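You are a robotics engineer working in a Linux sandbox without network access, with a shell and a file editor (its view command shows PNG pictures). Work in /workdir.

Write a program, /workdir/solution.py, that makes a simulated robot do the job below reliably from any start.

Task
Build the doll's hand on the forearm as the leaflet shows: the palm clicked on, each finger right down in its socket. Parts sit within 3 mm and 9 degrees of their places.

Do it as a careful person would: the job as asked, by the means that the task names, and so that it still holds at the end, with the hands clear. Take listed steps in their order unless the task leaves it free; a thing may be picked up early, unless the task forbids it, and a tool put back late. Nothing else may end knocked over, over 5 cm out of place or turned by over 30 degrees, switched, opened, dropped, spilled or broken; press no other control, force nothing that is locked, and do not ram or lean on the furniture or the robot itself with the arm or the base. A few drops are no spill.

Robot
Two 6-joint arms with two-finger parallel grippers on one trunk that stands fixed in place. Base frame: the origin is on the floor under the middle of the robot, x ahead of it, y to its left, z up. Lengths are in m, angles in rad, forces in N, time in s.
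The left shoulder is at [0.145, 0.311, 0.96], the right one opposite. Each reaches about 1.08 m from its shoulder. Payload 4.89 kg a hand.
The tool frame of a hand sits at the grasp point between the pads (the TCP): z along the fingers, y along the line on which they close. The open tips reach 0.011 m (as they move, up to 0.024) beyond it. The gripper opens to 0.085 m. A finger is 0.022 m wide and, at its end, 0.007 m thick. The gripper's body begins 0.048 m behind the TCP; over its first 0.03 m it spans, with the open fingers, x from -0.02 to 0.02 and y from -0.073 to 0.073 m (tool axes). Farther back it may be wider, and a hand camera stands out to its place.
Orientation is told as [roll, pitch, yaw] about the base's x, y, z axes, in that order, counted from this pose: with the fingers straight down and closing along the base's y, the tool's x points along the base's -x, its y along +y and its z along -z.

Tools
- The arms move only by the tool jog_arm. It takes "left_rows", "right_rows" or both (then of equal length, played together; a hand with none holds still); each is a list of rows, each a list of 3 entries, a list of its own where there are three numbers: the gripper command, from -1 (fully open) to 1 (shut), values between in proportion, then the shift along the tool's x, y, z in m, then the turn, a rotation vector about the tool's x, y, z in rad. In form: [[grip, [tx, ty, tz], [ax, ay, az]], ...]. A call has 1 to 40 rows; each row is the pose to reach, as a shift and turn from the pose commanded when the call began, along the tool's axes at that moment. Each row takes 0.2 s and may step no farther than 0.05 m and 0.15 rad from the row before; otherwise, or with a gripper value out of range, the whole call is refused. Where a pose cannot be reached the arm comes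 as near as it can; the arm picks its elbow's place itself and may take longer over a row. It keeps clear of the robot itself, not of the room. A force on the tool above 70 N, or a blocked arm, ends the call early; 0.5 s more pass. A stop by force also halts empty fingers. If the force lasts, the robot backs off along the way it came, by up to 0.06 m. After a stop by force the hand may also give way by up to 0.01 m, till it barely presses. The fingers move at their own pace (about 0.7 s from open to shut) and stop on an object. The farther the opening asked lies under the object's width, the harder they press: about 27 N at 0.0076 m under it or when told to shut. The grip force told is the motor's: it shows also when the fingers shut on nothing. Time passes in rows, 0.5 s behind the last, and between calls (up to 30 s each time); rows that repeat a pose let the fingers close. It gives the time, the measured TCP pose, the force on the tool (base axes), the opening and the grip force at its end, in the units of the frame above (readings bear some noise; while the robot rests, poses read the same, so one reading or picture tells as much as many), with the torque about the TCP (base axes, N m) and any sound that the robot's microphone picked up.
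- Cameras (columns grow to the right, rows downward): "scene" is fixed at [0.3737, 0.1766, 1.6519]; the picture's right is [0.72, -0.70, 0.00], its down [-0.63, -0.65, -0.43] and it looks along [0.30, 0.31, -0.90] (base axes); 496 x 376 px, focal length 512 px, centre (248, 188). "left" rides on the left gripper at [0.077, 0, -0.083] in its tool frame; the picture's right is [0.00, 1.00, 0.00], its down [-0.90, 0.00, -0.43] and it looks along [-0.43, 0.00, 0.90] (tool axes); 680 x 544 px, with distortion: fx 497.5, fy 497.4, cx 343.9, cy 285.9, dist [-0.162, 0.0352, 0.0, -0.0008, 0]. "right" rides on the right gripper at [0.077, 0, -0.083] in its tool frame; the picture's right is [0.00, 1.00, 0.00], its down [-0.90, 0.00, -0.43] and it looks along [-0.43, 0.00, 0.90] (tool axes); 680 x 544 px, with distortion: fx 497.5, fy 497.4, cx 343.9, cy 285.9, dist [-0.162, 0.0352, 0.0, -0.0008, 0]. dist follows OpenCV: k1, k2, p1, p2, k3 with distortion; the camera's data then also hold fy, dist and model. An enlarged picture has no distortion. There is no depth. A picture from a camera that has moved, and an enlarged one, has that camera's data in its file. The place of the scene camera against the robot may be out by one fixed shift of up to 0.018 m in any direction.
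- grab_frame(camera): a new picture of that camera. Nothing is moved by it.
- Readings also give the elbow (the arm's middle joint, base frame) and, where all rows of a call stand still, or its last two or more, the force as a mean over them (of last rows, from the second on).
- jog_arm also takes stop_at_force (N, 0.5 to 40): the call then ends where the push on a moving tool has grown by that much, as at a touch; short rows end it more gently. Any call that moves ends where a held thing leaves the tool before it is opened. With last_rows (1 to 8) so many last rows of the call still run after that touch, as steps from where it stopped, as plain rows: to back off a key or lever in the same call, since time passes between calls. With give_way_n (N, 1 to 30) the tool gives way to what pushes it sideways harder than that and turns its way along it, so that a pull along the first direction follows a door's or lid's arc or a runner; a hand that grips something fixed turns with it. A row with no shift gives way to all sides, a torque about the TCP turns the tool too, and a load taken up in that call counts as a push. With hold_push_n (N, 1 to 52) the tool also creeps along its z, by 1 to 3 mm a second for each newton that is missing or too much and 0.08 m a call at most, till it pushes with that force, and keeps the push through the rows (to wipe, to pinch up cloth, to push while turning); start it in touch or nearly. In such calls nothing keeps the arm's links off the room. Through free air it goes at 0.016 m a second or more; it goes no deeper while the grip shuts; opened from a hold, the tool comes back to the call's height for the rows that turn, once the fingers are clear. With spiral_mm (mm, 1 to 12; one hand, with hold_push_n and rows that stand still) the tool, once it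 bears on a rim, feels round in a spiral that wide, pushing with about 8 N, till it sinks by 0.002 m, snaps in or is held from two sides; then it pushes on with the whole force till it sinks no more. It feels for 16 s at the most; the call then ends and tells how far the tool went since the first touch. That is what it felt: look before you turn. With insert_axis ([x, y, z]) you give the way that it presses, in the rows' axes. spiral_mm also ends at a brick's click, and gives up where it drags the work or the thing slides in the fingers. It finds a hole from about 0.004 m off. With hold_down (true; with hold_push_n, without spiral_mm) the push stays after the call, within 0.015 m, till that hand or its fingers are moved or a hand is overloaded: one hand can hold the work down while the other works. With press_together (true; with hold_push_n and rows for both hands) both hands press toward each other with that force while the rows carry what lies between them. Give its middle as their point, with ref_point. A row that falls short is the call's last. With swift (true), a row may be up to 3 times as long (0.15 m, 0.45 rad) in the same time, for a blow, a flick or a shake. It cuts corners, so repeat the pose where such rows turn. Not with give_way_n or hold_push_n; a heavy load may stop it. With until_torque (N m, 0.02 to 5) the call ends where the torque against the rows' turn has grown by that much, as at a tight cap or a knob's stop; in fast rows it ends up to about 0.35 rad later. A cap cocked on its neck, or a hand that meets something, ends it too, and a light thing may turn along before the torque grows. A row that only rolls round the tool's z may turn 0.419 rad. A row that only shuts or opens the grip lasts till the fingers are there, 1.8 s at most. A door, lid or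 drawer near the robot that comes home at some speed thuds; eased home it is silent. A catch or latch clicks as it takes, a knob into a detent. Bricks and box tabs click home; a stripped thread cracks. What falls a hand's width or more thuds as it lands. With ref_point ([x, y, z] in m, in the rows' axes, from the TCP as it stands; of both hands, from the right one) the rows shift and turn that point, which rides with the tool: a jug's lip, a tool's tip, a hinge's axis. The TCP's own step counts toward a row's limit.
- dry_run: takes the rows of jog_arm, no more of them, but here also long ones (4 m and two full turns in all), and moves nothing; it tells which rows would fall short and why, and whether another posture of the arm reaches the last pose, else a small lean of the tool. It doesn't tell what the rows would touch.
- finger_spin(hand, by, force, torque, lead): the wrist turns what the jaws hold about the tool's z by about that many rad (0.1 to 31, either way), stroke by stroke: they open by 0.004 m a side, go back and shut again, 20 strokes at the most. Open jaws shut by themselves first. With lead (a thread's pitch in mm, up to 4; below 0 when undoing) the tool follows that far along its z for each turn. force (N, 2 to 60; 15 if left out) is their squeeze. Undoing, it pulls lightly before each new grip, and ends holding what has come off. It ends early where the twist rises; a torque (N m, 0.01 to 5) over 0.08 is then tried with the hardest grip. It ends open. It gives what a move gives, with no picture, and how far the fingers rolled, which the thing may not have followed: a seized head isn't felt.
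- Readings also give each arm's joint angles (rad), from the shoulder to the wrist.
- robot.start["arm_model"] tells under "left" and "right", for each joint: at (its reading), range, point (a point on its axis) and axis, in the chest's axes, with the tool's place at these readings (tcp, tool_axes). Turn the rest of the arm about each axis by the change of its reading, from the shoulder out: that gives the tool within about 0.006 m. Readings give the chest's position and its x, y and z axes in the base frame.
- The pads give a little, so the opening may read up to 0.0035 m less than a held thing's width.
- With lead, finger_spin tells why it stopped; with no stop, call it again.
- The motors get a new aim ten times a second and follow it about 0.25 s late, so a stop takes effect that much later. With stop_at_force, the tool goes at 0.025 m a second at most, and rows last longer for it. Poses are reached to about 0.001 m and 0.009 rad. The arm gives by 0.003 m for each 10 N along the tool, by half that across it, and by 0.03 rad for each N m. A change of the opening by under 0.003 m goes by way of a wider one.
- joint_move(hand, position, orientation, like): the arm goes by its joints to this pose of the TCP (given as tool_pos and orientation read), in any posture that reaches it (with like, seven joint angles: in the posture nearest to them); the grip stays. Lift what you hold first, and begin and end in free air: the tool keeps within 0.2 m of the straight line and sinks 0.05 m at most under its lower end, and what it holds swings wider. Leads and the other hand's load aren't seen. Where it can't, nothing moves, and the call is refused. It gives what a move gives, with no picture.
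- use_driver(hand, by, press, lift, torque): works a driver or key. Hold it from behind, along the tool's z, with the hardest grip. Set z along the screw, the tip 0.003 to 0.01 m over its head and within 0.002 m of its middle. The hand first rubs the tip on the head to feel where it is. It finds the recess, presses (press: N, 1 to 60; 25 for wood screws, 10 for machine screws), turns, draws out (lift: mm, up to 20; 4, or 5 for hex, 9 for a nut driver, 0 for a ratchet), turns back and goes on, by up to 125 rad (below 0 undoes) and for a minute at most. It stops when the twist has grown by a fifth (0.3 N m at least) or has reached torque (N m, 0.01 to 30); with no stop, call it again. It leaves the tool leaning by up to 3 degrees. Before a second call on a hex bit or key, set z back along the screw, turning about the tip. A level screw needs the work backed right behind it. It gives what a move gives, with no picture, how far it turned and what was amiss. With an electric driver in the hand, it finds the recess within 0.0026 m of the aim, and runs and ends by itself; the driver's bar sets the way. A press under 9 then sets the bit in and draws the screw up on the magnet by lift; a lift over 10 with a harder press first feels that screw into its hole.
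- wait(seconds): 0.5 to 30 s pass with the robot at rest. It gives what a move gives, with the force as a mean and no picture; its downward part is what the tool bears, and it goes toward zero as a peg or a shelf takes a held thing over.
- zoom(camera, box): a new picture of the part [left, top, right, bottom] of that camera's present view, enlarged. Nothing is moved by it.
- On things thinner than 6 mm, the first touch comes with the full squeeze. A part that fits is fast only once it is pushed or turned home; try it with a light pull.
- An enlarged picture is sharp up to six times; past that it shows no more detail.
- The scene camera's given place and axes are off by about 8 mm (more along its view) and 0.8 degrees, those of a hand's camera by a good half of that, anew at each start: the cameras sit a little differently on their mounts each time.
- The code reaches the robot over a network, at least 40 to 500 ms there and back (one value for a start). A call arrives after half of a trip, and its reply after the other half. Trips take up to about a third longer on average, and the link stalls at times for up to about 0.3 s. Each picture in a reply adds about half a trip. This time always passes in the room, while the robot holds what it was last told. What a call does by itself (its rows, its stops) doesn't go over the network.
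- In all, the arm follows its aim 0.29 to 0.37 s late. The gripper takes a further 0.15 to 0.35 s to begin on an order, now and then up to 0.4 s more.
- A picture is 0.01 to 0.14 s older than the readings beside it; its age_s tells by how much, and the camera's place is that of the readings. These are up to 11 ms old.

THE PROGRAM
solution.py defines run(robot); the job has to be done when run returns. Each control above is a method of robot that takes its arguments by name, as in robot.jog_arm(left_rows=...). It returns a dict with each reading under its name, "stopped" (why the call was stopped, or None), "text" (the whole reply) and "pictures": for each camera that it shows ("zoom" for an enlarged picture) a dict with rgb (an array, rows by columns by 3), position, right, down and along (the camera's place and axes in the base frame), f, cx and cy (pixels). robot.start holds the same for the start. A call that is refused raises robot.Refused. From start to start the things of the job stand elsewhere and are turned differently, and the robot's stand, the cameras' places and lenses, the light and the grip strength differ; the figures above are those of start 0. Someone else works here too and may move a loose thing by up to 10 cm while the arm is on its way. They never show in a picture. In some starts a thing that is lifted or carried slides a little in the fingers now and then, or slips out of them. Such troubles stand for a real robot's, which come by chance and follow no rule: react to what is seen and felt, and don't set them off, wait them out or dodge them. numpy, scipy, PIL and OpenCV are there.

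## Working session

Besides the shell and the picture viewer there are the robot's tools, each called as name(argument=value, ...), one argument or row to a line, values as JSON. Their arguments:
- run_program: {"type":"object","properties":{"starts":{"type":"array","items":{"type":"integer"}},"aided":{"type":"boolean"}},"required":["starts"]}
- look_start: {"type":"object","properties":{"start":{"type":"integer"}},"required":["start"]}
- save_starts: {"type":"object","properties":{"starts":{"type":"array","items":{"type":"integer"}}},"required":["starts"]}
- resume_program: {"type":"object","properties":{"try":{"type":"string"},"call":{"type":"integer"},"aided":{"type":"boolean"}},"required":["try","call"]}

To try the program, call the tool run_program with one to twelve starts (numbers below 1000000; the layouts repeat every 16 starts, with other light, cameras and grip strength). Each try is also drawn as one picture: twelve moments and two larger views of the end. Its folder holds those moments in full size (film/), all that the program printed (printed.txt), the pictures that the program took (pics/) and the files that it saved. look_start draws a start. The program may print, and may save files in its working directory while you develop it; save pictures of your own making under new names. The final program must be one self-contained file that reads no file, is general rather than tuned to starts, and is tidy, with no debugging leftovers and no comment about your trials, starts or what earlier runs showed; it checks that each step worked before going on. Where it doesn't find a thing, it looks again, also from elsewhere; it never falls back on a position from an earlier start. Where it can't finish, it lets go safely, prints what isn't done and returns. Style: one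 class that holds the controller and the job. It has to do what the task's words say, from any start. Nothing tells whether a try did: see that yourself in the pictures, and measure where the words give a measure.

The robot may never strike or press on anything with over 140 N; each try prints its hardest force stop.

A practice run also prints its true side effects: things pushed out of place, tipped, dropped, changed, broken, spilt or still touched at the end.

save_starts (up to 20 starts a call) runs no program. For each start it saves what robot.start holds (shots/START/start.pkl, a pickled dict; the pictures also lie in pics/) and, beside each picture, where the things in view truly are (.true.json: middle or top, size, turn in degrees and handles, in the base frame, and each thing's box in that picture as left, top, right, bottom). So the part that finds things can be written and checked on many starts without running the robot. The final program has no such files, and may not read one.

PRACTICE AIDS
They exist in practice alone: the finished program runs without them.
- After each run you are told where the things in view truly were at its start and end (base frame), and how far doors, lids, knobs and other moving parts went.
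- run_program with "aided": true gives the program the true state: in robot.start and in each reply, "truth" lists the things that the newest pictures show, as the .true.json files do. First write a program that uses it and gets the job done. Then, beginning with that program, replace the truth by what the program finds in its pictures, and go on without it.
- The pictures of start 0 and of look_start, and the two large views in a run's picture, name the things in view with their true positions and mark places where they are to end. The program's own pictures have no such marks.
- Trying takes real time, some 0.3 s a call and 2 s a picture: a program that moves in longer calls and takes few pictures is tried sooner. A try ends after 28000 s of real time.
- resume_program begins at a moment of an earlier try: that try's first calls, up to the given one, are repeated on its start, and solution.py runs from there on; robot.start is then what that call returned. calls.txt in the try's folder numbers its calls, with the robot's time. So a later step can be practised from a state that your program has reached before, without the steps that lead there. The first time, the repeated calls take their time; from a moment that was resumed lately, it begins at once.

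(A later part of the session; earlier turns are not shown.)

```bash
cd /workdir; sed -n 1,420p dev/core.py
```

```text
"""Builds the doll's hand on its forearm with the left arm, guided by the camera on that hand.

Every thing is described by a few convex pieces. Their outlines are fitted to the pictures to find where a thing
is, and their surfaces keep the gripper clear of it. Poses are 4 x 4 matrices; shapes are given in mm.
"""
from copy import copy
from itertools import product, takewhile
from types import SimpleNamespace

import cv2
import numpy as np
from numpy.linalg import inv, norm
from scipy.optimize import least_squares
from scipy.spatial import ConvexHull
from scipy.spatial.transform import Rotation

MM = 0.001
DEG = np.pi / 180
DOWN = np.diag([-1.0, 1.0, -1.0, 1.0])
FULL_OPENING = 85
USUAL_BENCH = 0.75
GOOD_FIT = 0.45

# Hue and its spread in degrees, then the strengths at which a colour begins to count and counts in full.
HUES = {'teal': (200, 45, 0.25, 0.55), 'green': (127, 25, 0.35, 0.7), 'purple': (-58, 19, 0.3, 0.65),
        'pink': (-23, 16, 0.3, 0.6), 'red': (12, 20, 0.45, 0.85), 'yellow': (79, 14, 0.6, 1.0),
        'gold': (73, 18, 0.5, 0.85)}

# In the leaflet's order: length and radius, then x, z and slant of the socket's mouth on the palm.
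FINGERS = {'pink': (42, 3.85, -18.45, 42.05, -21), 'red': (40, 4.7, 27.5, 25.15, 42),
           'green': (50, 4, -6.25, 45.45, -10), 'yellow': (55, 4, 6.15, 47.9, 0.5),
           'purple': (48, 4, 18.55, 45.15, 12)}
PEG = 13
WRIST_TOP = 91.7


def shift(x, y, z):
    pose = np.eye(4)
    pose[:3, 3] = x, y, z
    return pose


def turn(x, y, z):
    pose = np.eye(4)
    pose[:3, :3] = cv2.Rodrigues(np.array([x, y, z], float))[0]
    return pose


def spins(count, span=360):
    return [turn(0, 0, angle * DEG) for angle in np.arange(count) * span / count]


def either_way(about_x, about_y):
    return [turn(side * about_x * DEG, side * about_y * DEG, 0) for side in (1, -1)]


def rotvec(pose):
    return Rotation.from_matrix(pose[:3, :3]).as_rotvec()


def apply(pose, points):
    return np.asarray(points) @ pose[:3, :3].T + pose[:3, 3]


def ramp(value, low, high):
    return np.clip((value - low) / (high - low), 0, 1)


def first(pair):
    return pair[0]


def wrap(angle):
    return (angle + np.pi) % (2 * np.pi) - np.pi


def lathe(*profile):
    """Points of a round body about z, from (radius, height) pairs."""
    return loft(*[(0, radius, radius, z) for radius, z in profile], roundness=1)


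def loft(*sections, roundness):
    """Points of a body with oval sections: (middle in x, half size in x, half size in y, height)."""
    around = np.linspace(0, 2 * np.pi, 32, endpoint=False)
    ring = np.c_[np.cos(around), np.sin(around)]
    ring = np.sign(ring) * np.abs(ring) ** roundness
    return MM * np.array([(middle + x * a, y * b, z) for middle, x, y, z in sections for a, b in ring])


def block(x, y, bottom, top):
    """Corners of a box about z, from its half sizes and heights."""
    return MM * np.array(list(product((-x, x), (-y, y), (bottom, top))))


def piece(colour, points, pose=np.eye(4), kind='solid'):
    """A convex piece of a thing. Its kind is solid, face (flat, seen from +z only) or hole."""
    return SimpleNamespace(colour=colour, points=apply(pose, points), kind=kind, axis=pose[:3, 2])


def skin(shape):
    """The origin of a shape and points spread over its surface."""
    points = [np.zeros((1, 3))]
    for solid in (p.points for p in shape if p.kind == 'solid'):
        for corners in solid[ConvexHull(solid).simplices]:
            steps = int(norm(corners - np.roll(corners, 1, 0), axis=1).max() / (4 * MM)) + 1
            shares = [(i, j, steps - i - j) for i in range(steps + 1) for j in range(steps + 1 - i)]
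            points.append(np.array(shares) / steps @ corners)
    points = np.vstack(points)
    return points[np.unique(np.round(points / (3 * MM)), axis=0, return_index=True)[1]]


def tip_reach(opening):
    return 24 - 13 * (opening / FULL_OPENING) ** 2.7


def gripper_boxes(width, opening):
    """Lower and upper corners of pad, bracket, knuckle, links, body, camera and its counterpart, on the +y side."""
    near, far, tip = width / 2, opening / 2, tip_reach(width)
    return MM * np.array([((-11, near, tip - 38), (11, far + 6.5, tip)), ((-7.5, near + 6, -30), (7.5, far + 13.5, tip - 6)),
                          ((-15, near, -38), (15, far + 33, tip - 40)), ((-20, -1, -100), (20, 64 + far / 5, -36)),
                          ((-38, -1, -260), (38, 25, -95)), ((-25, -1, -260), (25, 39, -95)),
                          ((30, -1, -125), (99, 15, -80)), ((-54, -1, -122), (-30, 15, -81))])


def both_sides(boxes):
    """The corners of each of the gripper's boxes and of its mirror image."""
    return [box[list(product((0, 1), repeat=3)), (0, 1, 2)] * (1, side, 1) for box in boxes for side in (1, -1)]


def grips(height, width, depths, facings=(np.eye(4),), cost=0, leans=range(-90, 91, 15), off_centre=True):
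    """Ways to hold a part at a height on its axis: the tool's pose in the part's frame, with a cost."""
    holds = [(0, depth) for depth in depths] + off_centre * [*product((-6, 6), depths), (-8.5, 2.3), (8.5, 2.3)]
    ways = []
    for facing, lean, (aside, depth), gap in product(facings, leans, holds, [gap for gap in (5, 2.5) if width + 2 * gap <= FULL_OPENING]):
        pose = shift(0, 0, height * MM) @ facing @ turn(0, lean * DEG, 0) @ DOWN
        pose = pose @ shift(aside * MM, 0, (depth - tip_reach(width)) * MM)
        boxes = gripper_boxes(width, width + 2 * gap)
        ways.append(SimpleNamespace(pose=pose, width=width, opening=width + 2 * gap, boxes=boxes, corners=np.vstack(both_sides(boxes)),
                                    cost=cost + abs(lean) / 20 + abs(aside) / 8 + 2 * (depths[0] / depth) ** 0.5 + 5 / gap))
    return ways


def tilted(*tilts):
    """Rests at the given tilts in all directions, each with leeway in degrees."""
    return [(spin @ turn(0, tilt * DEG, 0), leeway) for tilt, count, leeway in tilts for spin in spins(count)]


def thing(name, shape, spot, middle, rests, **more):
    """spot: colour and radii of its patch in a picture. rests: ways it may lie, with the tilt (degrees) each allows."""
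    return SimpleNamespace(name=name, shape=shape, skin=skin(shape), colour=spot[0], radii=spot[1:], rests=rests,
                           middle=MM * np.array(middle), coarseness=np.clip(spot[2] / 12, 0.8, 2),
                           pose=None, last_seen=None, pressed=False, done=False, false_leads=[], **more)


def hoop(name, colour, outer, inner, height, spot, **more):
    shape = [piece(colour, lathe((outer, 0.1 * height), (outer, 0.9 * height)))]
    shape += [piece(colour, lathe((inner, share * height)), kind='hole') for share in (0.03, 0.97)]
    rests = tilted((0, 1, 0.1), (30, 8, 15), (75, 8, 15))
    return thing(name, shape, spot, (0, 0, height / 2), rests, turns=spins(24), lies=[[np.eye(4)], either_way(0, 30)], kind='hoop', push=4,
                 grips=grips(height / 2, 2 * outer, (height / 2 - 1.5, 1.2, 0.3)), **more)


def socket(colour):
    _, _, x, z, slant = FINGERS[colour]
    return shift(x * MM, 0, z * MM) @ turn(0, slant * DEG, 0)


def finger(colour):
    length, r = FINGERS[colour][:2]
    shape = [piece(colour, lathe((r, length - 11.1), (0.98 * r, length - 5), (0.71 * r, length - 1.5), (0.27 * r, length))),
             piece('plain', lathe((1.04 * r, PEG), (1.08 * r, length - 11.1)))]
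    rests = tilted((0, 1, 2), (25, 8, 15), (55, 14, 15), (90, 20, 15), (125, 14, 15), (155, 8, 15))
    ways = grips(length - 8, 2 * r, (7, 3, 1.5))
    for height in (length / 2 + 4, PEG + 5, PEG):
        ways += grips(height, 2 * r, (7, 3, 1.5), cost=3, leans=[lean for lean in range(-165, 166, 15) if abs(lean) > 30])
    ways += grips(length / 2, length, (3, 1.7), [turn(0, 0, 90 * DEG) @ end for end in either_way(90, 0)], cost=6, leans=[0])
    return thing(colour + ' finger', shape, (colour, 0, 5, 9), (0, 0, length - 6), rests, turns=spins(24), kind='finger',
                 grips=ways, lies=[either_way(0, tilt) for tilt in (90, 120, 60, 145)], push=9, entry=PEG * MM,
                 seat=shift(0, 0, WRIST_TOP * MM) @ socket(colour) @ shift(0, 0, -PEG * MM))


def palm_shape(pose):
    shape = [piece('plain', loft((0, 8, 8.3, 0), (1.4, 15.6, 8.8, 8), (2.4, 21.4, 8.5, 16), (0.85, 22.8, 8, 27),
                                 (0.1, 23, 7, 37.2), roundness=0.7), pose)]
    for colour in FINGERS:
        shape += [piece('plain', lathe((5.2, -8), (5.2, -0.4), (4.6, 0.2)), pose @ socket(colour)),
                  piece('brass', lathe((3.25, 0)), pose @ socket(colour), 'face')]
    return shape


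def palm():
    rests = [(spin @ turn(roll * DEG, 0, 0), 15 if roll else 2) for roll in (0, 65, -65, 100, -100) for spin in spins(12)]
    ways = grips(31, 16, (8, 5), spins(2))
    for x, z, slant, width, cost in ((0, 41, 0, 47, 4), (4.5, 22, 0, 54, 5), (3, 24, 90, 48, 6), (-2, 24, 45, 50, 7)):
        across = [shift(x * MM, 0, 0) @ turn(0, slant * DEG, 0) @ turn(0, 0, angle * DEG) for angle in (90, -90)]
        ways += grips(z, width, (6, 4), across, cost, off_centre=False)
    return thing('palm', palm_shape(np.eye(4)), ('plain', 0, 25, 33), (3, 0, 27), rests, turns=spins(1), kind='palm',
                 grips=ways, lies=[[np.eye(4)], either_way(90, 0), either_way(120, 0), either_way(55, 0)], push=18, entry=15 * MM,
                 seat=shift(0, 0, WRIST_TOP * MM))


class Setback(Exception):
    """A step went wrong in a way that is worth another try."""


class GiveUp(Exception):
    """The job cannot be finished."""


class HandBuilder:
    def __init__(self, robot):
        self.robot = robot
        self.read(robot.start)
        self.aim, self.grip, self.sounds = self.tool, -1.0, ''
        self.shoulder = np.add(robot.start['chest position'], robot.start['arm_model']['left']['point'][0])
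        self.lens = robot.start['pictures']['left']
        self.camera_on_tool = inv(self.tool) @ self.frame_of(self.lens)
        self.mount, self.tint, self.bench = np.eye(4), (0, 0), USUAL_BENCH
        self.held, self.failed_grasps, self.leeway, self.knocks = None, [], 0, 0

        flat = [(spin, 0.2) for spin in spins(6, 180)]
        self.stand = thing('stand', [piece('teal', lathe((16.2, 25), (17, 65), (16, 73.6))),
                                     piece('plain', block(44.4, 34.5, 0, 25)),
                                     piece('grey', lathe((11.35, 73.6), (11.35, 88.8), (9.7, 92))),
                                     piece('gold', block(4.7, 1.7, 92, 106.2))], ('teal', 0, 20, 30), (0, 0, 52), flat,
                           grips=grips(45, 33, (8,), spins(12), leans=(-75, -60, 60, 75), off_centre=False), slid=0)
        self.board = thing('board', [piece('board', block(42, 80, 0, 8))], ('board', 0, 70, 90), (0, 0, 8), flat)
        self.tang = thing('tang', [piece('gold', block(4.7, 1.7, 0, 12))], ('gold', 0, 7.5, 10), (0, 0, 6), flat)
        self.rack = thing('rack', [piece('board', block(40, 65, 0, 20))], ('board', 0, 60, 80), (0, 0, 20), flat, slid=0,
                          grips=grips(15, 80, (3,), [shift(0, y * MM, 0) @ side for y in range(-60, 61, 15) for side in spins(4)[1::2]],
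                                      leans=range(-45, 46, 15), off_centre=False))
        self.cuff = hoop('cuff', 'plain', 19, 12.35, 10, ('plain', 12, 19, 23), seat=shift(0, 0, 73.6 * MM), entry=33 * MM)
        self.palm = palm()
        self.ring = hoop('ring', 'gold', 6.8, 4.96, 8, ('gold', 0, 7.5, 10), entry=42 * MM,
                         seat=shift(0, 0, WRIST_TOP * MM) @ socket('yellow'))
        self.fingers = [finger(colour) for colour in FINGERS]
        self.parts = [self.cuff, self.palm, *self.fingers, self.ring]

    # The arm

    def read(self, reply):
        self.tool = shift(*reply['left_tool_pos'])
        self.tool[:3, :3] = Rotation.from_euler('xyz', reply['left_orientation']).as_matrix() @ DOWN[:3, :3]
        self.opening = reply['left_opening'] / MM

    def jog(self, path, **options):
        """Plays a list of tool poses. Tells whether the call was stopped."""
        steps = [inv(self.aim) @ pose for pose in path]
        reply = self.robot.jog_arm(left_rows=[[self.grip, s[:3, 3].tolist(), rotvec(s).tolist()] for s in steps], **options)
        self.read(reply)
        self.sounds += str(reply.get('heard', ''))
        error = inv(path[-1]) @ self.tool
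        calm = len(path) > 1 and path[-1] is path[-2]
        if reply['stopped'] or 'hold_push_n' in options or norm(error[:3, 3]) > (1.5 if calm else 10) * MM:
            self.aim = self.tool
        else:
            self.aim = path[-1] @ shift(*0.25 * calm * error[:3, 3]) @ turn(*0.25 * calm * rotvec(error))
        if self.held and self.opening < self.held.grip.width - 4:
            part, self.held, self.grip = self.held.part, None, -1.0
            part.pose, part.last_seen = None, self.tool[:3, 3]
            raise Setback(f'the {part.name} slipped out')
        return bool(reply['stopped'])

    def posture(self, tool):
        """The arm's heading and the wrist's pitch, side and roll angles; then the place of the wrist's first joint."""
        x, y, z = apply(tool, [0, 0, -0.242]) - self.shoulder
        radius = max(np.hypot(x, y), 0.14)
        heading = np.arctan2(y, x) + np.arcsin(0.133 / radius)
        axes = turn(0, 0, -heading) @ tool @ DOWN
        pitch, roll = np.arctan2(axes[0, 2], axes[2, 2]), np.arctan2(axes[1, 0], axes[1, 1])
        joint = np.sqrt(radius ** 2 - 0.133 ** 2) - 0.1 * np.cos(pitch), z + 0.1 * np.sin(pitch)
        return np.array([heading, pitch, np.arcsin(np.clip(-axes[1, 2], -1, 1)), roll]), joint

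    def effort(self, tool):
        """How awkward a tool pose is; infinite out of reach, with the wrist low, or with the hand near its own arm."""
        if tool[2, 2] > 0.15:
            return np.inf
        (heading, pitch, side, roll), (out, up) = self.posture(tool)
        stretch = np.hypot(out, up)
        if not (0.26 < stretch < 0.8 and -1.6 < pitch < 0.8 and -1.1 < side < 0.8 and abs(roll) < 2.8
                and self.shoulder[2] + up > self.bench + 0.08):
            return np.inf
        slope = np.arctan2(up, out) - np.arccos(stretch / 0.82)
        forearm = np.array([np.cos(slope), 0, np.sin(slope)])
        camera = apply(turn(0, 0, -heading), apply(tool, [0.09, 0, -0.1]) - self.shoulder) - [out, 0, up]
        if norm(camera - min(camera @ forearm, 0) * forearm) < 0.11:
            return np.inf
        return 1.5 * (pitch ** 2 + side ** 2) + 3 * max(pitch, 0) ** 2 + 0.25 * roll ** 2 + 3 * ramp(stretch, 0.77, 0.8)

    def between(self, start, end, shares):
        """Tool poses on the straight line between two, with the wrist's joints turning evenly."""
        first, last = self.posture(start)[0], self.posture(end)[0]
        for share in shares:
            heading, pitch, side, roll = first + share * (last - first)
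            place = shift(*start[:3, 3] + share * (end - start)[:3, 3])
            yield place @ turn(0, 0, heading) @ turn(0, pitch, 0) @ turn(side, 0, 0) @ turn(0, 0, roll) @ DOWN

    def move(self, target, step=0.045, rest=0, **options):
        """Goes to a tool pose in a straight line. Tells whether a touch ended the move."""
        angle = np.abs(self.posture(target)[0] - self.posture(self.aim)[0])
        rows = int(1.3 * max(norm((target - self.aim)[:3, 3]) / step, (angle[0] + angle[3] + norm(angle[1:3])) / 0.135)) + 1
        if rows + rest > 40:
            return any(self.move(pose, step, rest, **options) for pose in list(self.between(self.aim, target, (0.5, 1))))
        shares = np.arange(1, rows + 1) / rows
        shares = 0.55 * shares + 0.45 * np.sin(shares * np.pi / 2) ** 2
        stopped = self.jog([*self.between(self.aim, target, shares)] + [target] * rest, **options)
        if not (stopped and options) and norm((self.tool - target)[:3, 3]) > 10 * MM:
            self.knocks += stopped
            raise (Setback if self.knocks < 2 else GiveUp)('the arm was held up')
        return stopped

    def aloft(self, tool):
        """The tool pose, raised till the gripper and its load pass over all the things."""
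        points = np.vstack(both_sides(gripper_boxes(0, self.opening)))
        if self.held:
            points = np.vstack([points, apply(self.held.pose, self.held.part.skin)])
        top = max([self.bench + 0.11] + [cloud[:, 2].max() for cloud in self.clouds(self.held and self.held.part)])
        return shift(0, 0, max(0, top + 0.025 - apply(tool, points)[:, 2].min())) @ tool

    def overhead(self, tool, level):
        """The tool pose raised to a level, and drawn toward the robot as far as the arm's reach asks."""
        tool = shift(0, 0, max(0, level - tool[2, 3])) @ tool
        (heading, *_), (out, up) = self.posture(tool)
        return shift(*apply(turn(0, 0, heading), [min(0, np.sqrt(0.79 ** 2 - up ** 2) - out), 0, 0])) @ tool

    def fly(self, target):
        """Goes to a tool pose by way of a height that is clear of everything."""
        level = max(self.aloft(shift(0, 0, -pose[2, 3]) @ pose)[2, 3]
                    for pose in self.between(self.aim, target, np.linspace(0, 1, 5)))
        for pose in (self.aim, target):
            if pose[2, 3] < level - 3 * MM:
                self.move(self.overhead(pose, level))
        if target[2, 3] < level - 3 * MM:
            self.creep(target)
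        else:
            self.move(target, rest=2)

    def creep(self, target):
        """Goes to a tool pose among the things, where nothing should be touched before the end."""
        start = self.aim
        if self.move(target, 0.01, rest=2, stop_at_force=6) and norm((self.tool - target)[:3, 3]) > 2.5 * MM:
            self.move(start, 0.02)
            raise Setback('something is in the way')

    def set_opening(self, opening, rows=3):
        self.grip = float(np.clip(1 - 2 * opening / FULL_OPENING, -1, 1))
        self.jog([self.aim] * rows)

    def park_right_arm(self):
        axes = Rotation.from_euler('xyz', self.robot.start['right_orientation']).as_matrix() @ DOWN[:3, :3]
        way = axes.T @ [-0.05, -0.22, 0.05]
        self.robot.jog_arm(right_rows=[[-1, (way * row / 7).tolist(), [0, 0, 0]] for row in range(1, 8)])

    # Pictures

    def view(self, point, distance, lean=0.45, yaw=0):
        """A tool pose whose camera faces a point, leaning and turned from the arm's heading as far as it reaches."""
        heading = self.posture(shift(*point) @ DOWN)[0][0]
        easy = np.r_[self.shoulder[:2] + 0.65 * (point - self.shoulder)[:2] / norm((point - self.shoulder)[:2]), self.bench]
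        for nearer, share in product(np.linspace(0, 1, 11), repeat=2):
            facing = turn(0, 0, heading + yaw * (1 - share ** 2)) @ turn(0, -lean - share * (1 - lean), 0) @ DOWN
            camera = shift(*point + nearer * (easy - point)) @ facing @ turn(0, 0, np.pi / 2) @ shift(0, 0, -distance)
            tool = self.aloft(camera @ inv(self.camera_on_tool))
            if self.effort(tool) < np.inf:
                return tool
        raise Setback('the place to look at is out of reach')

    @staticmethod
    def frame_of(shot):
        frame = shift(*shot['position'])
        frame[:3, :3] = Rotation.from_matrix(np.array([shot['right'], shot['down'], shot['along']]).T).as_matrix()
        return frame

    def develop(self, shot):
        """Splits a picture into brightness and two colour ratios, which shadows leave alone."""
        logs = np.log(cv2.GaussianBlur(shot['rgb'].astype(np.float32), (0, 0), 0.7) + 4)
        return SimpleNamespace(frame=self.frame_of(shot), f=shot['f'], centre=np.array([shot['cx'], shot['cy']]) - 0.5,
                               u=logs[..., 0] - logs[..., 1], v=logs[..., 1] - logs[..., 2], light=logs.mean(2),
                               hidden=np.zeros(logs.shape[:2], bool), clutter=np.zeros(logs.shape[:2], bool), maps={})

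    def snap(self, point, zoom):
        """An enlarged picture around a point, with the gripper's fingers marked as hiding what is behind them."""
        seen = apply(inv(self.tool @ self.camera_on_tool @ self.mount), point)
        ray = np.clip(seen[:2] / max(seen[2], 0.01), -0.8, 0.8)
        ray = ray * np.polyval([*self.lens['dist'][1::-1], 1], ray @ ray)
        size = np.array(self.lens['rgb'].shape[1::-1])
        middle = np.clip(self.lens['f'] * ray + [self.lens['cx'], self.lens['cy']], size / 2 / zoom, size - size / 2 / zoom)
        box = np.r_[middle - size / 2 / zoom, middle + size / 2 / zoom].round().astype(int).tolist()
        picture = self.develop(self.robot.zoom(camera='left', box=box)['pictures']['zoom'])
        return self.hide(picture, apply(self.tool, both_sides(gripper_boxes(self.opening, self.opening)[:3])))

    def camera(self, picture):
        return picture.frame @ self.mount

    def pixels(self, picture, points):
        seen = apply(inv(self.camera(picture)), points)
        return picture.centre + picture.f * seen[..., :2] / np.maximum(seen[..., 2:], 0.01)

    def shows(self, picture, points):
        """Which of the points lie in the open part of a picture."""
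        pixels = self.pixels(picture, points).reshape(-1, 2)
        inside = np.clip(pixels, 4, np.array(picture.light.shape[::-1]) - 5)
        return (pixels == inside).all(1) & ~picture.hidden[tuple(inside.astype(int).T[::-1])]

    def cover(self, picture, bodies):
        """The pixels that convex bodies take up."""
        covered = np.zeros(picture.light.shape, np.uint8)
        for body in bodies:
            cv2.fillConvexPoly(covered, cv2.convexHull(self.pixels(picture, body).round().astype(np.int32)), 1)
        return covered > 0

    def hide(self, picture, bodies):
        """A copy of the picture in which convex bodies are left out of all fits."""
        picture = copy(picture)
        picture.hidden = picture.hidden | self.cover(picture, bodies)
        return picture

    def balance(self, picture):
        """Takes the camera's colour cast from the bench, the commonest warm and bright colour in the picture."""
        warm = (picture.u > 0.05) & (picture.v > 0.08) & (picture.light > np.percentile(picture.light, 60))
```

```bash
cd /workdir; sed -n 420,800p dev/core.py
```

```text
        warm = (picture.u > 0.05) & (picture.v > 0.08) & (picture.light > np.percentile(picture.light, 60))
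        counts = np.histogram2d(picture.u[warm], picture.v[warm], 100, [[0, 1], [0, 1]])[0]
        peak = np.unravel_index(cv2.GaussianBlur(counts, (0, 0), 2).argmax(), counts.shape)
        self.tint = (peak[0] + 0.5) / 100 - 0.14, (peak[1] + 0.5) / 100 - 0.22

    def colour_map(self, picture, colour):
        """How much each pixel has a colour. Any colour without a hue stands for what is not wood."""
        if colour not in picture.maps:
            u, v = picture.u - self.tint[0], picture.v - self.tint[1]
            if colour in HUES:
                hue, spread, faint, full = HUES[colour]
                off = np.abs(wrap(np.arctan2(v, u) - hue * DEG)) / DEG
                found = ramp(off, 1.25 * spread, 0.75 * spread) * ramp(np.hypot(u, v), faint, full)
            elif colour == 'board':
                found = ramp(u + v, 0.3, 0.58) * ramp(v, 0.75, 0.6)
            elif colour == 'brass':
                found = ramp(u + v, -0.1, 0.35)
            else:
                found = ramp(u + v, 0.34, 0.1) * ramp(np.hypot(u, v), 0.5, 0.35)
            picture.maps[colour] = found.astype(np.float32)
        return picture.maps[colour]

    def on_plane(self, picture, pixel, height):
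        eye = self.camera(picture)
        ray = eye[:3, :3] @ np.r_[(pixel - picture.centre) / picture.f, 1]
        return eye[:3, 3] + ray * (height - eye[2, 3]) / min(ray[2], -0.1)

    def spots(self, picture, item, height, count=6):
        """Places at the given height where a patch like that of the thing stands out, best first."""
        rows, columns = picture.light.shape
        corners = np.array([self.on_plane(picture, np.array(c), height)[:2] for c in product((0, columns), (0, rows))])
        eye = self.camera(picture)
        low, high = (np.clip(c, eye[:2, 3] - 0.9, eye[:2, 3] + 0.9) for c in (corners.min(0), corners.max(0)))
        inner, outer, clear = item.radii
        cell = max(outer * MM / 8, (eye[2, 3] - height) / picture.f)
        lens = np.array([[picture.f, 0, picture.centre[0]], [0, picture.f, picture.centre[1]], [0, 0, 1]])
        warp = lens @ (inv(eye) @ shift(*low, height))[:3, [0, 1, 3]] * [cell, cell, 1]
        flat = cv2.warpPerspective(self.colour_map(picture, item.colour) * ~picture.hidden, warp,
                                   tuple(((high - low) / cell).astype(int) + 1), flags=cv2.INTER_LINEAR | cv2.WARP_INVERSE_MAP)
        size = int(1.3 * clear * MM / cell) + 1
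        radius = np.hypot(*np.mgrid[-size:size + 1, -size:size + 1]) * cell / MM
        flat = cv2.morphologyEx(flat, cv2.MORPH_TOPHAT, (radius <= outer).astype(np.uint8))
        patch = (radius >= inner) & (radius <= outer)
        around = (radius < 0.75 * inner) | (radius >= clear) & (radius <= 1.3 * clear)
        score = cv2.filter2D(flat, -1, patch / patch.sum() - around / around.sum(), borderType=cv2.BORDER_CONSTANT)
        found = []
        while len(found) < count and score.max() > 0.12:
            row, column = np.unravel_index(score.argmax(), score.shape)
            found.append(np.r_[low + cell * np.array([column, row]), height])
            cv2.circle(score, (int(column), int(row)), int(0.7 * size), 0, -1)
        return found

    # Fitting shapes to pictures

    def outline(self, picture, shape, pose):
        """Visible points along the outlines of a shape: for each piece the points, pixels and outward directions."""
        view = inv(self.camera(picture)) @ pose
        hulls = []
        for part in shape:
            seen = apply(view, part.points)
            middle = seen.mean(0)
            if seen[:, 2].min() < 0.02 or part.kind == 'face' and view[:3, :3] @ part.axis @ middle > -0.25 * norm(middle):
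                continue
            pixels = picture.centre + picture.f * seen[:, :2] / seen[:, 2:]
            order = cv2.convexHull(pixels.astype(np.float32), returnPoints=False).ravel()
            order = np.r_[order, order[0]]
            sides = np.diff(pixels[order], axis=0)
            lengths = norm(sides, axis=1) + 1e-9
            hulls.append(SimpleNamespace(part=part, depth=middle[2], points=part.points[order], pixels=pixels[order],
                                         lengths=lengths, normals=sides[:, ::-1] * [1, -1] / lengths[:, None]))
        for hull in hulls:
            run = np.r_[0, np.cumsum(hull.lengths)]
            count = int(np.clip(run[-1] * hull.depth / picture.f / (0.8 * MM), 16, 64))
            at = (np.arange(count) + 0.5) * run[-1] / count
            side = np.searchsorted(run, at) - 1
            share = ((at - run[side]) / hull.lengths[side])[:, None]
            points = hull.points[side] * (1 - share) + hull.points[side + 1] * share
            pixels = self.pixels(picture, apply(pose, points))
            keep, hole = self.shows(picture, apply(pose, points)), hull.part.kind == 'hole'
            for other in hulls:
                if other is not hull and other.part.kind == hull.part.kind != 'face':
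                    inside = (pixels @ other.normals.T - (other.pixels[:-1] * other.normals).sum(1)).max(1) < 1
                    if hole or other.depth < hull.depth or other.part.colour == hull.part.colour:
                        keep &= inside == hole
            if keep.any():
                yield hull.part.colour, points[keep], pixels[keep], hull.normals[side[keep]] * (-1 if hole else 1)

    def edges(self, picture, shape, pose, reach):
        """Matches the outline with edges within reach. Rows: point, normal of the edge's plane of sight, strength."""
        blur = max(1.5, 0.25 * reach * picture.f / max((inv(self.camera(picture)) @ pose)[2, 3], 0.05))
        taps = np.arange(-21, 22) / 3
        tried = taps[9:-9]
        gap = taps[:, None] - tried
        inner, outer = (np.maximum(sign * gap, 0) * np.exp(-gap ** 2 / 2) for sign in (-1, 1))
        inner, outer = inner / inner.sum(0), outer / outer.sum(0)
        rows = [np.zeros((0, 7))]
        for colour, points, pixels, normals in self.outline(picture, shape, pose):
            lines = (pixels[:, None] + normals[:, None] * (taps * blur)[:, None]).astype(np.float32)
            hue, light = (cv2.remap(image, lines, None, cv2.INTER_LINEAR, borderMode=cv2.BORDER_REPLICATE)
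                          for image in (self.colour_map(picture, colour), picture.light))
            step = hue @ (inner - outer)
            strength = np.maximum(step, 0)
            if colour not in HUES:
                strength += 0.4 * (hue @ inner) * (step > -0.2) * ramp(np.abs(light @ (inner - outer)), 0, 0.4)
            best = (strength * (1 - 0.02 * tried ** 2)).argmax(1)
            found = pixels + normals * (tried[best] * blur)[:, None]
            planes = np.c_[normals, -(normals * (found - picture.centre)).sum(1) / picture.f]
            strength = ramp(strength[np.arange(len(best)), best], 0.12, 0.5) * (best > 0) * (best < len(tried) - 1)
            rows.append(np.c_[points, planes / norm(planes, axis=1)[:, None], strength])
        return np.vstack(rows)

    def fit(self, pictures, shape, guess, slack, axes, reaches=(4, 2.5, 1.5, 0.8, 0.8), start=None):
        """Moves a shape onto its edges in the pictures. Gives the share of its outline that was found, and its pose.

        slack says how far the guess may be out, in mm and degrees, along and about the given axes.
        """
        stiffness = 1 / (np.array(slack) * [MM, MM, MM, DEG, DEG, DEG]) ** 2
        pose = guess if start is None else start
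        moved = inv(axes) @ pose @ inv(guess) @ axes
        move = np.r_[moved[:3, 3], rotvec(moved)]
        for reach in reaches:
            rows = [(self.edges(p, shape, pose, reach * MM), inv(axes) @ self.camera(p), p.f) for p in pictures]
            points = apply(inv(axes) @ guess, np.vstack([r[:, :3] for r, _, _ in rows]))
            planes = np.vstack([r[:, 3:6] @ eye[:3, :3].T for r, eye, _ in rows])
            eyes = np.vstack([np.tile(eye[:3, 3], (len(r), 1)) for r, eye, _ in rows])
            noise = np.concatenate([np.full(len(r), max(0.25 * reach * MM, 0.7 * norm(eye[:3, 3]) / f)) for r, eye, f in rows])
            strength = np.concatenate([r[:, 6] for r, _, _ in rows])
            if len(strength) < 10:
                return 0.0, guess
            for _ in range(3):
                turned = apply(turn(*move[3:]), points)
                errors = (planes * (turned + move[:3] - eyes)).sum(1)
                slopes = np.c_[planes, np.cross(turned, planes)]
                weights = 0.3 * strength / (noise ** 2 + errors ** 2)
                move = move - np.linalg.solve(slopes.T * weights @ slopes + np.diag(stiffness),
                                              slopes.T @ (weights * errors) + stiffness * move)
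            pose = axes @ shift(*move[:3]) @ turn(*move[3:]) @ inv(axes) @ guess
        return float((strength * np.exp(-0.5 * (errors / (1.5 * noise)) ** 2)).sum() / max(len(strength), 30)), pose

    def refit(self, item, pictures, slack):
        """Fits a thing where it is believed to be."""
        return self.fit(pictures, item.shape, item.pose, slack, shift(*apply(item.pose, item.middle)),
                        np.geomspace(4, item.coarseness, 5))

    def anchors(self, item, pictures, height):
        """Where the middle of a thing may be. Two pictures give the height as well."""
        if len(pictures) == 1:
            return self.spots(pictures[0], item, height)
        found = []
        eyes = [self.camera(picture)[:3, 3] for picture in pictures]
        for pair in product(*(self.spots(picture, item, height) for picture in pictures)):
            rays = np.subtract(pair, eyes)
            ends = eyes + rays * np.linalg.lstsq(rays.T * [1, -1], eyes[1] - eyes[0], rcond=None)[0][:, None]
            if norm(ends[0] - ends[1]) < 0.5 * item.radii[1] * MM + 2 * MM and -0.06 < ends[0, 2] - height < 0.2:
                found.append(ends.mean(0))
        return found

    def stands_out(self, item, picture, pose):
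        """From 0 to 1, how plainly a thing at a pose is in view, filled with its colour and surrounded by another."""
        own = [p for p in item.shape if p.colour == item.colour]
        filled = self.cover(picture, [apply(pose, p.points) for p in own if p.kind == 'solid'])
        if item is self.cuff or item is self.ring:
            filled &= ~np.logical_and(*(self.cover(picture, [apply(pose, p.points)]) for p in own if p.kind == 'hole'))
        elif pose[:3, 2] @ (self.camera(picture) - pose)[:3, 3] < 0:
            filled &= ~self.cover(picture, [apply(pose, p.points) for p in item.shape if p.kind == 'solid' and p.colour != item.colour])
        band = int(0.25 * np.sqrt(filled.sum())) + 3
        around = cv2.blur(filled * np.uint8(255), (band, band)) > 0
        colour, free = self.colour_map(picture, item.colour), ~picture.hidden
        inside, outside = (colour[where & free].sum() / (1 + (where & free).sum()) for where in (filled, around & ~filled))
        return ramp(inside - outside, 0.1, 0.45) * ramp(self.shows(picture, apply(pose, item.skin)).mean(), 0.3, 0.7)

    def match(self, item, pictures, anchor, rests):
        """Tries every way in which a thing may lie at a place. Gives the best score and its pose."""
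        reaches = np.geomspace(max(4, item.radii[1] / 2), item.coarseness, 7)
        slab = item.colour == 'board'
        height_slack = 0.3 if slab else (8 if item is self.stand else 3) * len(pictures) ** 2
        trials = []
        for rest, tilt in rests:
            middle = anchor
            if len(pictures) == 1 and not slab:
                height = self.bench + 5 * MM + (item.middle - item.skin) @ rest[2, :3]
                middle = self.on_plane(pictures[0], self.pixels(pictures[0], anchor), height.max())
            guess = shift(*middle - apply(rest, item.middle)) @ rest
            problem = pictures, item.shape, guess, (30, 30, height_slack, tilt, tilt, 30), shift(*middle)
            trials.append((*self.fit(*problem, reaches[:3]), problem, 0.04 * (tilt < 5)))
        best = 0, None
        for _, start, problem, bonus in sorted(trials, key=lambda trial: -trial[0] - trial[3])[:5]:
            quality, pose = self.fit(*problem, reaches[2:], start)
            if not bonus and quality > 0.7 * max(best[0], GOOD_FIT):
                tips = [problem[4] @ spin @ turn(0.3, 0, 0) @ inv(problem[4] @ spin) @ pose for spin in spins(4)]
                quality, pose = max([(quality, pose)] + [self.fit(*problem, reaches[3:], tip) for tip in tips], key=first)
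            if quality + bonus > best[0]:
                score = (quality + bonus) * max(self.stands_out(item, picture, pose) for picture in pictures)
                best = max(best, (score, pose), key=first)
        return best

    def worth_a_look(self, item, place):
        """Whether a place is near the stand, not in the air, and has not been searched for the thing in vain.

        Of the two wooden slabs, the rack is the one that fingers were seen standing in.
        """
        if item.colour == 'board':
            return (self.rack.last_seen is not None and norm(place - self.rack.last_seen) < 0.1) == (item is self.rack)
        away, height = norm((place - self.stand.pose[:3, 3])[:2]), place[2] - self.bench
        return (away < 0.4 and -0.01 < height and (height < 0.07 or away < 0.08)
                and all(norm((place - lead)[:2]) > 0.025 for lead in item.false_leads))

    def detect(self, item, pictures, near=None, least=GOOD_FIT):
        """Tries a thing on each likely patch. Gives the best pose, or None. Ring and tang must beat each other."""
        rests = item.rests + ([(self.seat(item), 10)] if near is not None else [])
        rival = {'ring': self.tang, 'tang': self.ring}.get(item.name)
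        best = least, None
        for anchor in self.anchors(item, pictures[:1] if item.colour == 'board' else pictures, self.bench + item.middle[2]):
            if item is self.stand or self.worth_a_look(item, anchor) and (near is None or norm(anchor - near) < 0.06):
                score, pose = self.match(item, pictures, anchor, rests)
                if (score > best[0] and not all(self.in_clutter(picture, item, pose) for picture in pictures)
                        and not (rival and self.match(rival, pictures, anchor, rival.rests)[0] > score)):
                    best = score, pose
        return best[1]

    def settled(self, part, pose):
        """A round part's pose with its y level; squared up, and laid on the bench or a slab, if it nearly is so."""
        heading, tilt = np.arctan2(pose[1, 2], pose[0, 2]), np.arccos(np.clip(pose[2, 2], -1, 1))
        if part.kind == 'hoop' and tilt > np.pi / 2:
            heading, tilt = heading + np.pi, np.pi - tilt
        square = np.round(tilt / (np.pi / 2)) * np.pi / 2
        rest = turn(0, 0, heading) @ turn(0, square if abs(tilt - square) < (12 if part.kind == 'hoop' else 3.5) * DEG else tilt, 0)
        pose = shift(*apply(pose, part.middle) - apply(rest, part.middle)) @ rest
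        gap = min(self.bench + MM * np.array([0, 8, 20, 25]) - apply(pose, part.skin)[:, 2].min(), key=abs)
        return shift(0, 0, gap) @ pose if abs(gap) < 3 * MM and (part.kind == 'hoop' or tilt > 0.3) else pose

    # What is where

    def seat(self, part):
        return self.stand.pose @ part.seat

    def clouds(self, without=None):
        """Surface points of every thing whose place is known."""
        return [apply(self.seat(item) if item.done else item.pose, item.skin)
                for item in (self.stand, self.board, self.tang, self.rack, *self.parts)
                if item is not without and (item.done or item.pose is not None)]

    def behind_parts(self, pictures, *shown):
        """The pictures with the held part and the built ones left out, except those to be shown."""
        bodies = [apply(self.seat(part), part.skin) for part in self.parts if part.done and part not in shown]
        if self.held:
            bodies.append(apply(self.tool @ self.held.pose, self.held.part.skin))
        return [self.hide(picture, bodies) for picture in pictures]

    def on_bench(self, picture):
        """The picture for finding loose parts: without the stand, and with large things that are not wood marked as clutter."""
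        base, *bodies = [p.points for p in self.stand.shape[1:]] + [block(19, 0.5, 5, 19) + [0, -35 * MM, 0]]
        if self.cuff.done:
            bodies.append(apply(self.cuff.seat, self.cuff.skin))
        picture = self.hide(picture, [apply(self.stand.pose, body) for body in bodies])
        base, plain = self.cover(picture, [apply(self.stand.pose, base)]), self.colour_map(picture, 'plain')
        if (base & (plain > 0.5)).any():
            paler = ramp(picture.light - np.percentile(picture.light[base & (plain > 0.5)], 40), 0.2, 0.45)
            plain = np.where(base, plain * paler, plain).astype(np.float32)
        size = 0.04 * picture.f / norm(self.on_plane(picture, picture.centre, self.bench) - picture.frame[:3, 3])
        foreign = cv2.blur(np.maximum(plain, self.colour_map(picture, 'teal')) * ~base, (int(size),) * 2) > 0.5
        core = cv2.distanceTransform(foreign.astype(np.uint8), cv2.DIST_L2, 3) > size
        picture.clutter = cv2.distanceTransform((~core).astype(np.uint8), cv2.DIST_L2, 3) < 1.1 * size
        picture.maps = {**picture.maps, 'plain': plain * ~picture.clutter}
        return picture

    def in_clutter(self, picture, item, pose):
        body = apply(pose, item.skin)
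        pixel = self.pixels(picture, np.r_[body[:, :2].mean(0), body[:, 2].min()]).astype(int)[::-1]
        return picture.clutter[tuple(np.clip(pixel, 0, np.array(picture.clutter.shape) - 1))]

    def clear_sight(self, tool, point, without=None):
        """From 0 to 1, how well the camera sees past the known things to a point."""
        ray = (tool @ self.camera_on_tool)[:3, 3] - point
        offsets = np.vstack([point + [0, 1, 0.1]] + self.clouds(without)) - point
        offsets = offsets[offsets[:, 2] > 5 * MM]
        along = offsets @ ray / norm(ray)
        return min((norm(offsets - np.outer(along, ray / norm(ray)), axis=1) / (0.012 + 0.1 * np.abs(along))).min(), 1)

    def track_stand(self, pictures, slack=4, guesses=()):
        """Refits the stand with the palm on it, if that is built. Tells whether it is about where it was."""
        shape = self.stand.shape
        if self.palm.done:
            shape = shape[:2] + palm_shape(self.palm.seat)
        pictures, slacks = self.behind_parts(pictures, self.palm), (slack, slack, 0.02, 0.01, 0.01, slack)
        quality, pose = max((self.fit(pictures, shape, guess, slacks, guess, np.geomspace(reach, 0.7, 7))
                             for guess in (self.stand.pose, *guesses) for reach in (2.5, 2 * slack)), key=first)
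        if quality > GOOD_FIT:
            self.stand.pose = pose
        return quality > GOOD_FIT

    def look_twice(self, point, distance, zoom, part=None):
        """Two pictures of a point from a little apart, from where the least is in the way."""
        heading, pairs = self.posture(shift(*point) @ DOWN)[0][0], []
        for lean, yaw in product((0.35, 0.05, -0.2), (0, -1.3, 1.3)):
            side = apply(turn(0, 0, heading + yaw), [0, 0.2 * distance, 0])
            pairs.append([self.view(point + offset, distance, lean, yaw) for offset in (side, -side)])
        pair = max(pairs, key=lambda pair: round(5 * min(self.clear_sight(tool, point, part) for tool in pair)))
        pictures = []
        for tool in sorted(pair, key=lambda tool: norm((tool - self.tool)[:3, 3])):
            self.fly(tool)
            pictures.append(self.snap(point, zoom))
        return pictures

    def places(self, likely, spacing, radius):
        """Places on the bench to look at, the nearest to the likely place first."""
        centre = self.stand.pose if self.stand.pose is not None else shift(*likely)
        steps = spacing * np.arange(-2, 3)
        grid = [apply(centre, [x, y, 0]) for x, y in product(steps, steps[1:-1]) if np.hypot(x, y) < radius]
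        grid = [np.r_[place[:2], self.bench] for place in [likely] + sorted(grid, key=lambda place: norm((place - likely)[:2]))]
        return [place for place in grid if 0.3 < norm((place - self.shoulder)[:2]) < 1.05]

    def find_stand(self):
        """Finds the stand by its teal sleeve: first where the scene camera shows that colour, then all around."""
        self.mount, self.stand.pose = np.eye(4), None
        scene = self.develop(self.robot.grab_frame(camera='scene')['pictures']['scene'])
        self.balance(scene)
        hints = self.spots(scene, self.stand, self.bench + self.stand.middle[2], 3)
        hints = [hint for hint in hints if 0.35 < norm((hint - self.shoulder)[:2]) < 0.95]
        for place in hints + self.places(self.shoulder + [0.6, -0.1, 0], 0.25, 0.4):
            pictures = self.look_twice(place, 0.42, 1.2)
            self.balance(pictures[0])
            self.stand.pose = self.detect(self.stand, pictures)
            if self.stand.pose is not None:
                self.bench = self.stand.pose[2, 3]
                return
        raise Setback('the stand is nowhere to be seen')

    def calibrate(self):
        """Looks at the stand from several sides and solves for its pose and the seat of the camera on the hand."""
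        pictures, rows = [], []
        top = apply(self.stand.pose, [0, 0, 0.085])
        for distance, lean, yaw in ((0.24, 0.1, 0), (0.2, 0.1, -1.2), (0.22, 0.75, -1.2), (0.2, 0.75, 1.2), (0.22, 0.1, 1.2)):
            self.fly(self.view(top, distance, lean, yaw))
            pictures.append(self.snap(top - [0, 0, 0.02], 2.4))
            for miss in [(0, 0, 0), (0.015, 0, 0), (-0.015, 0, 0), (0, 0.015, 0), (0, -0.015, 0)]:
                quality, pose = self.fit(pictures[-1:], self.stand.shape, shift(*miss) @ self.stand.pose, (15, 15, 15, 1, 1, 3),
                                         shift(*top), (16, 10, 7, 4, 2.5, 1.5, 0.8, 0.8))
                if quality > GOOD_FIT:
                    break
            else:
                raise Setback('the stand has moved')
            rows.append(self.edges(pictures[-1], self.stand.shape, pose, 0.8 * MM))

        def poses(x):
            return self.mount @ shift(*x[:3]) @ turn(*x[3:6]), shift(*x[6:9]) @ upright @ turn(0, 0, x[9])

        def misses(x):
            mount, stand = poses(x)
            return np.concatenate([np.sqrt(r[:, 6]) * (r[:, 3:6] * apply(inv(p.frame @ mount) @ stand, r[:, :3])).sum(1)
                                   for p, r in zip(pictures, rows)]) / MM

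        for _ in range(2):
            upright = shift(*self.stand.pose[:3, 3]) @ turn(0, 0, np.arctan2(self.stand.pose[1, 0], self.stand.pose[0, 0]))
            self.mount, self.stand.pose = poses(least_squares(misses, np.zeros(10), loss='soft_l1', f_scale=0.15, x_scale=MM).x)
            rows = [self.edges(picture, self.stand.shape, self.stand.pose, 0.8 * MM) for picture in pictures]
        if min(self.fit([p], self.stand.shape, self.stand.pose, [0.01] * 6, shift(*top), [0.8])[0] for p in pictures) < 0.35:
            raise Setback('the views of the stand do not agree')
        self.bench = self.stand.pose[2, 3]

    def front_yaw(self):
        """The turn from the arm's heading at which the camera faces the stand's front."""
        return wrap(np.arctan2(self.stand.pose[1, 1], self.stand.pose[0, 1]) - self.posture(self.stand.pose @ DOWN)[0][0])

    def find_front(self):
        """Turns the stand's frame so that the side with the brass plate is its -y."""
        if abs(self.front_yaw()) > np.pi / 2:
            self.stand.pose = self.stand.pose @ turn(0, 0, np.pi)
        for _ in range(2):
            self.fly(self.view(apply(self.stand.pose, [0, 0, 0.06]), 0.28, 0.85, np.clip(self.front_yaw(), -2.4, 2.4)))
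            picture = self.snap(apply(self.stand.pose, [0, 0, 0.045]), 2.5)
            if not self.track_stand([picture]):
                raise Setback('the stand has moved')
            face = MM * np.array([[(x, -35, z) for x in range(-40, 41)] for z in range(7, 17)])
            pixels = self.pixels(picture, apply(self.stand.pose, face)).astype(np.float32)
            light = cv2.remap(picture.light, pixels, None, cv2.INTER_LINEAR)
            if light[:, 23:58].std() > 0.05 + 2 * min(light[:, :15].std(), light[:, -15:].std()):
                return
            self.stand.pose = self.stand.pose @ turn(0, 0, np.pi)
        raise Setback('the FRONT plate is not to be seen')
```

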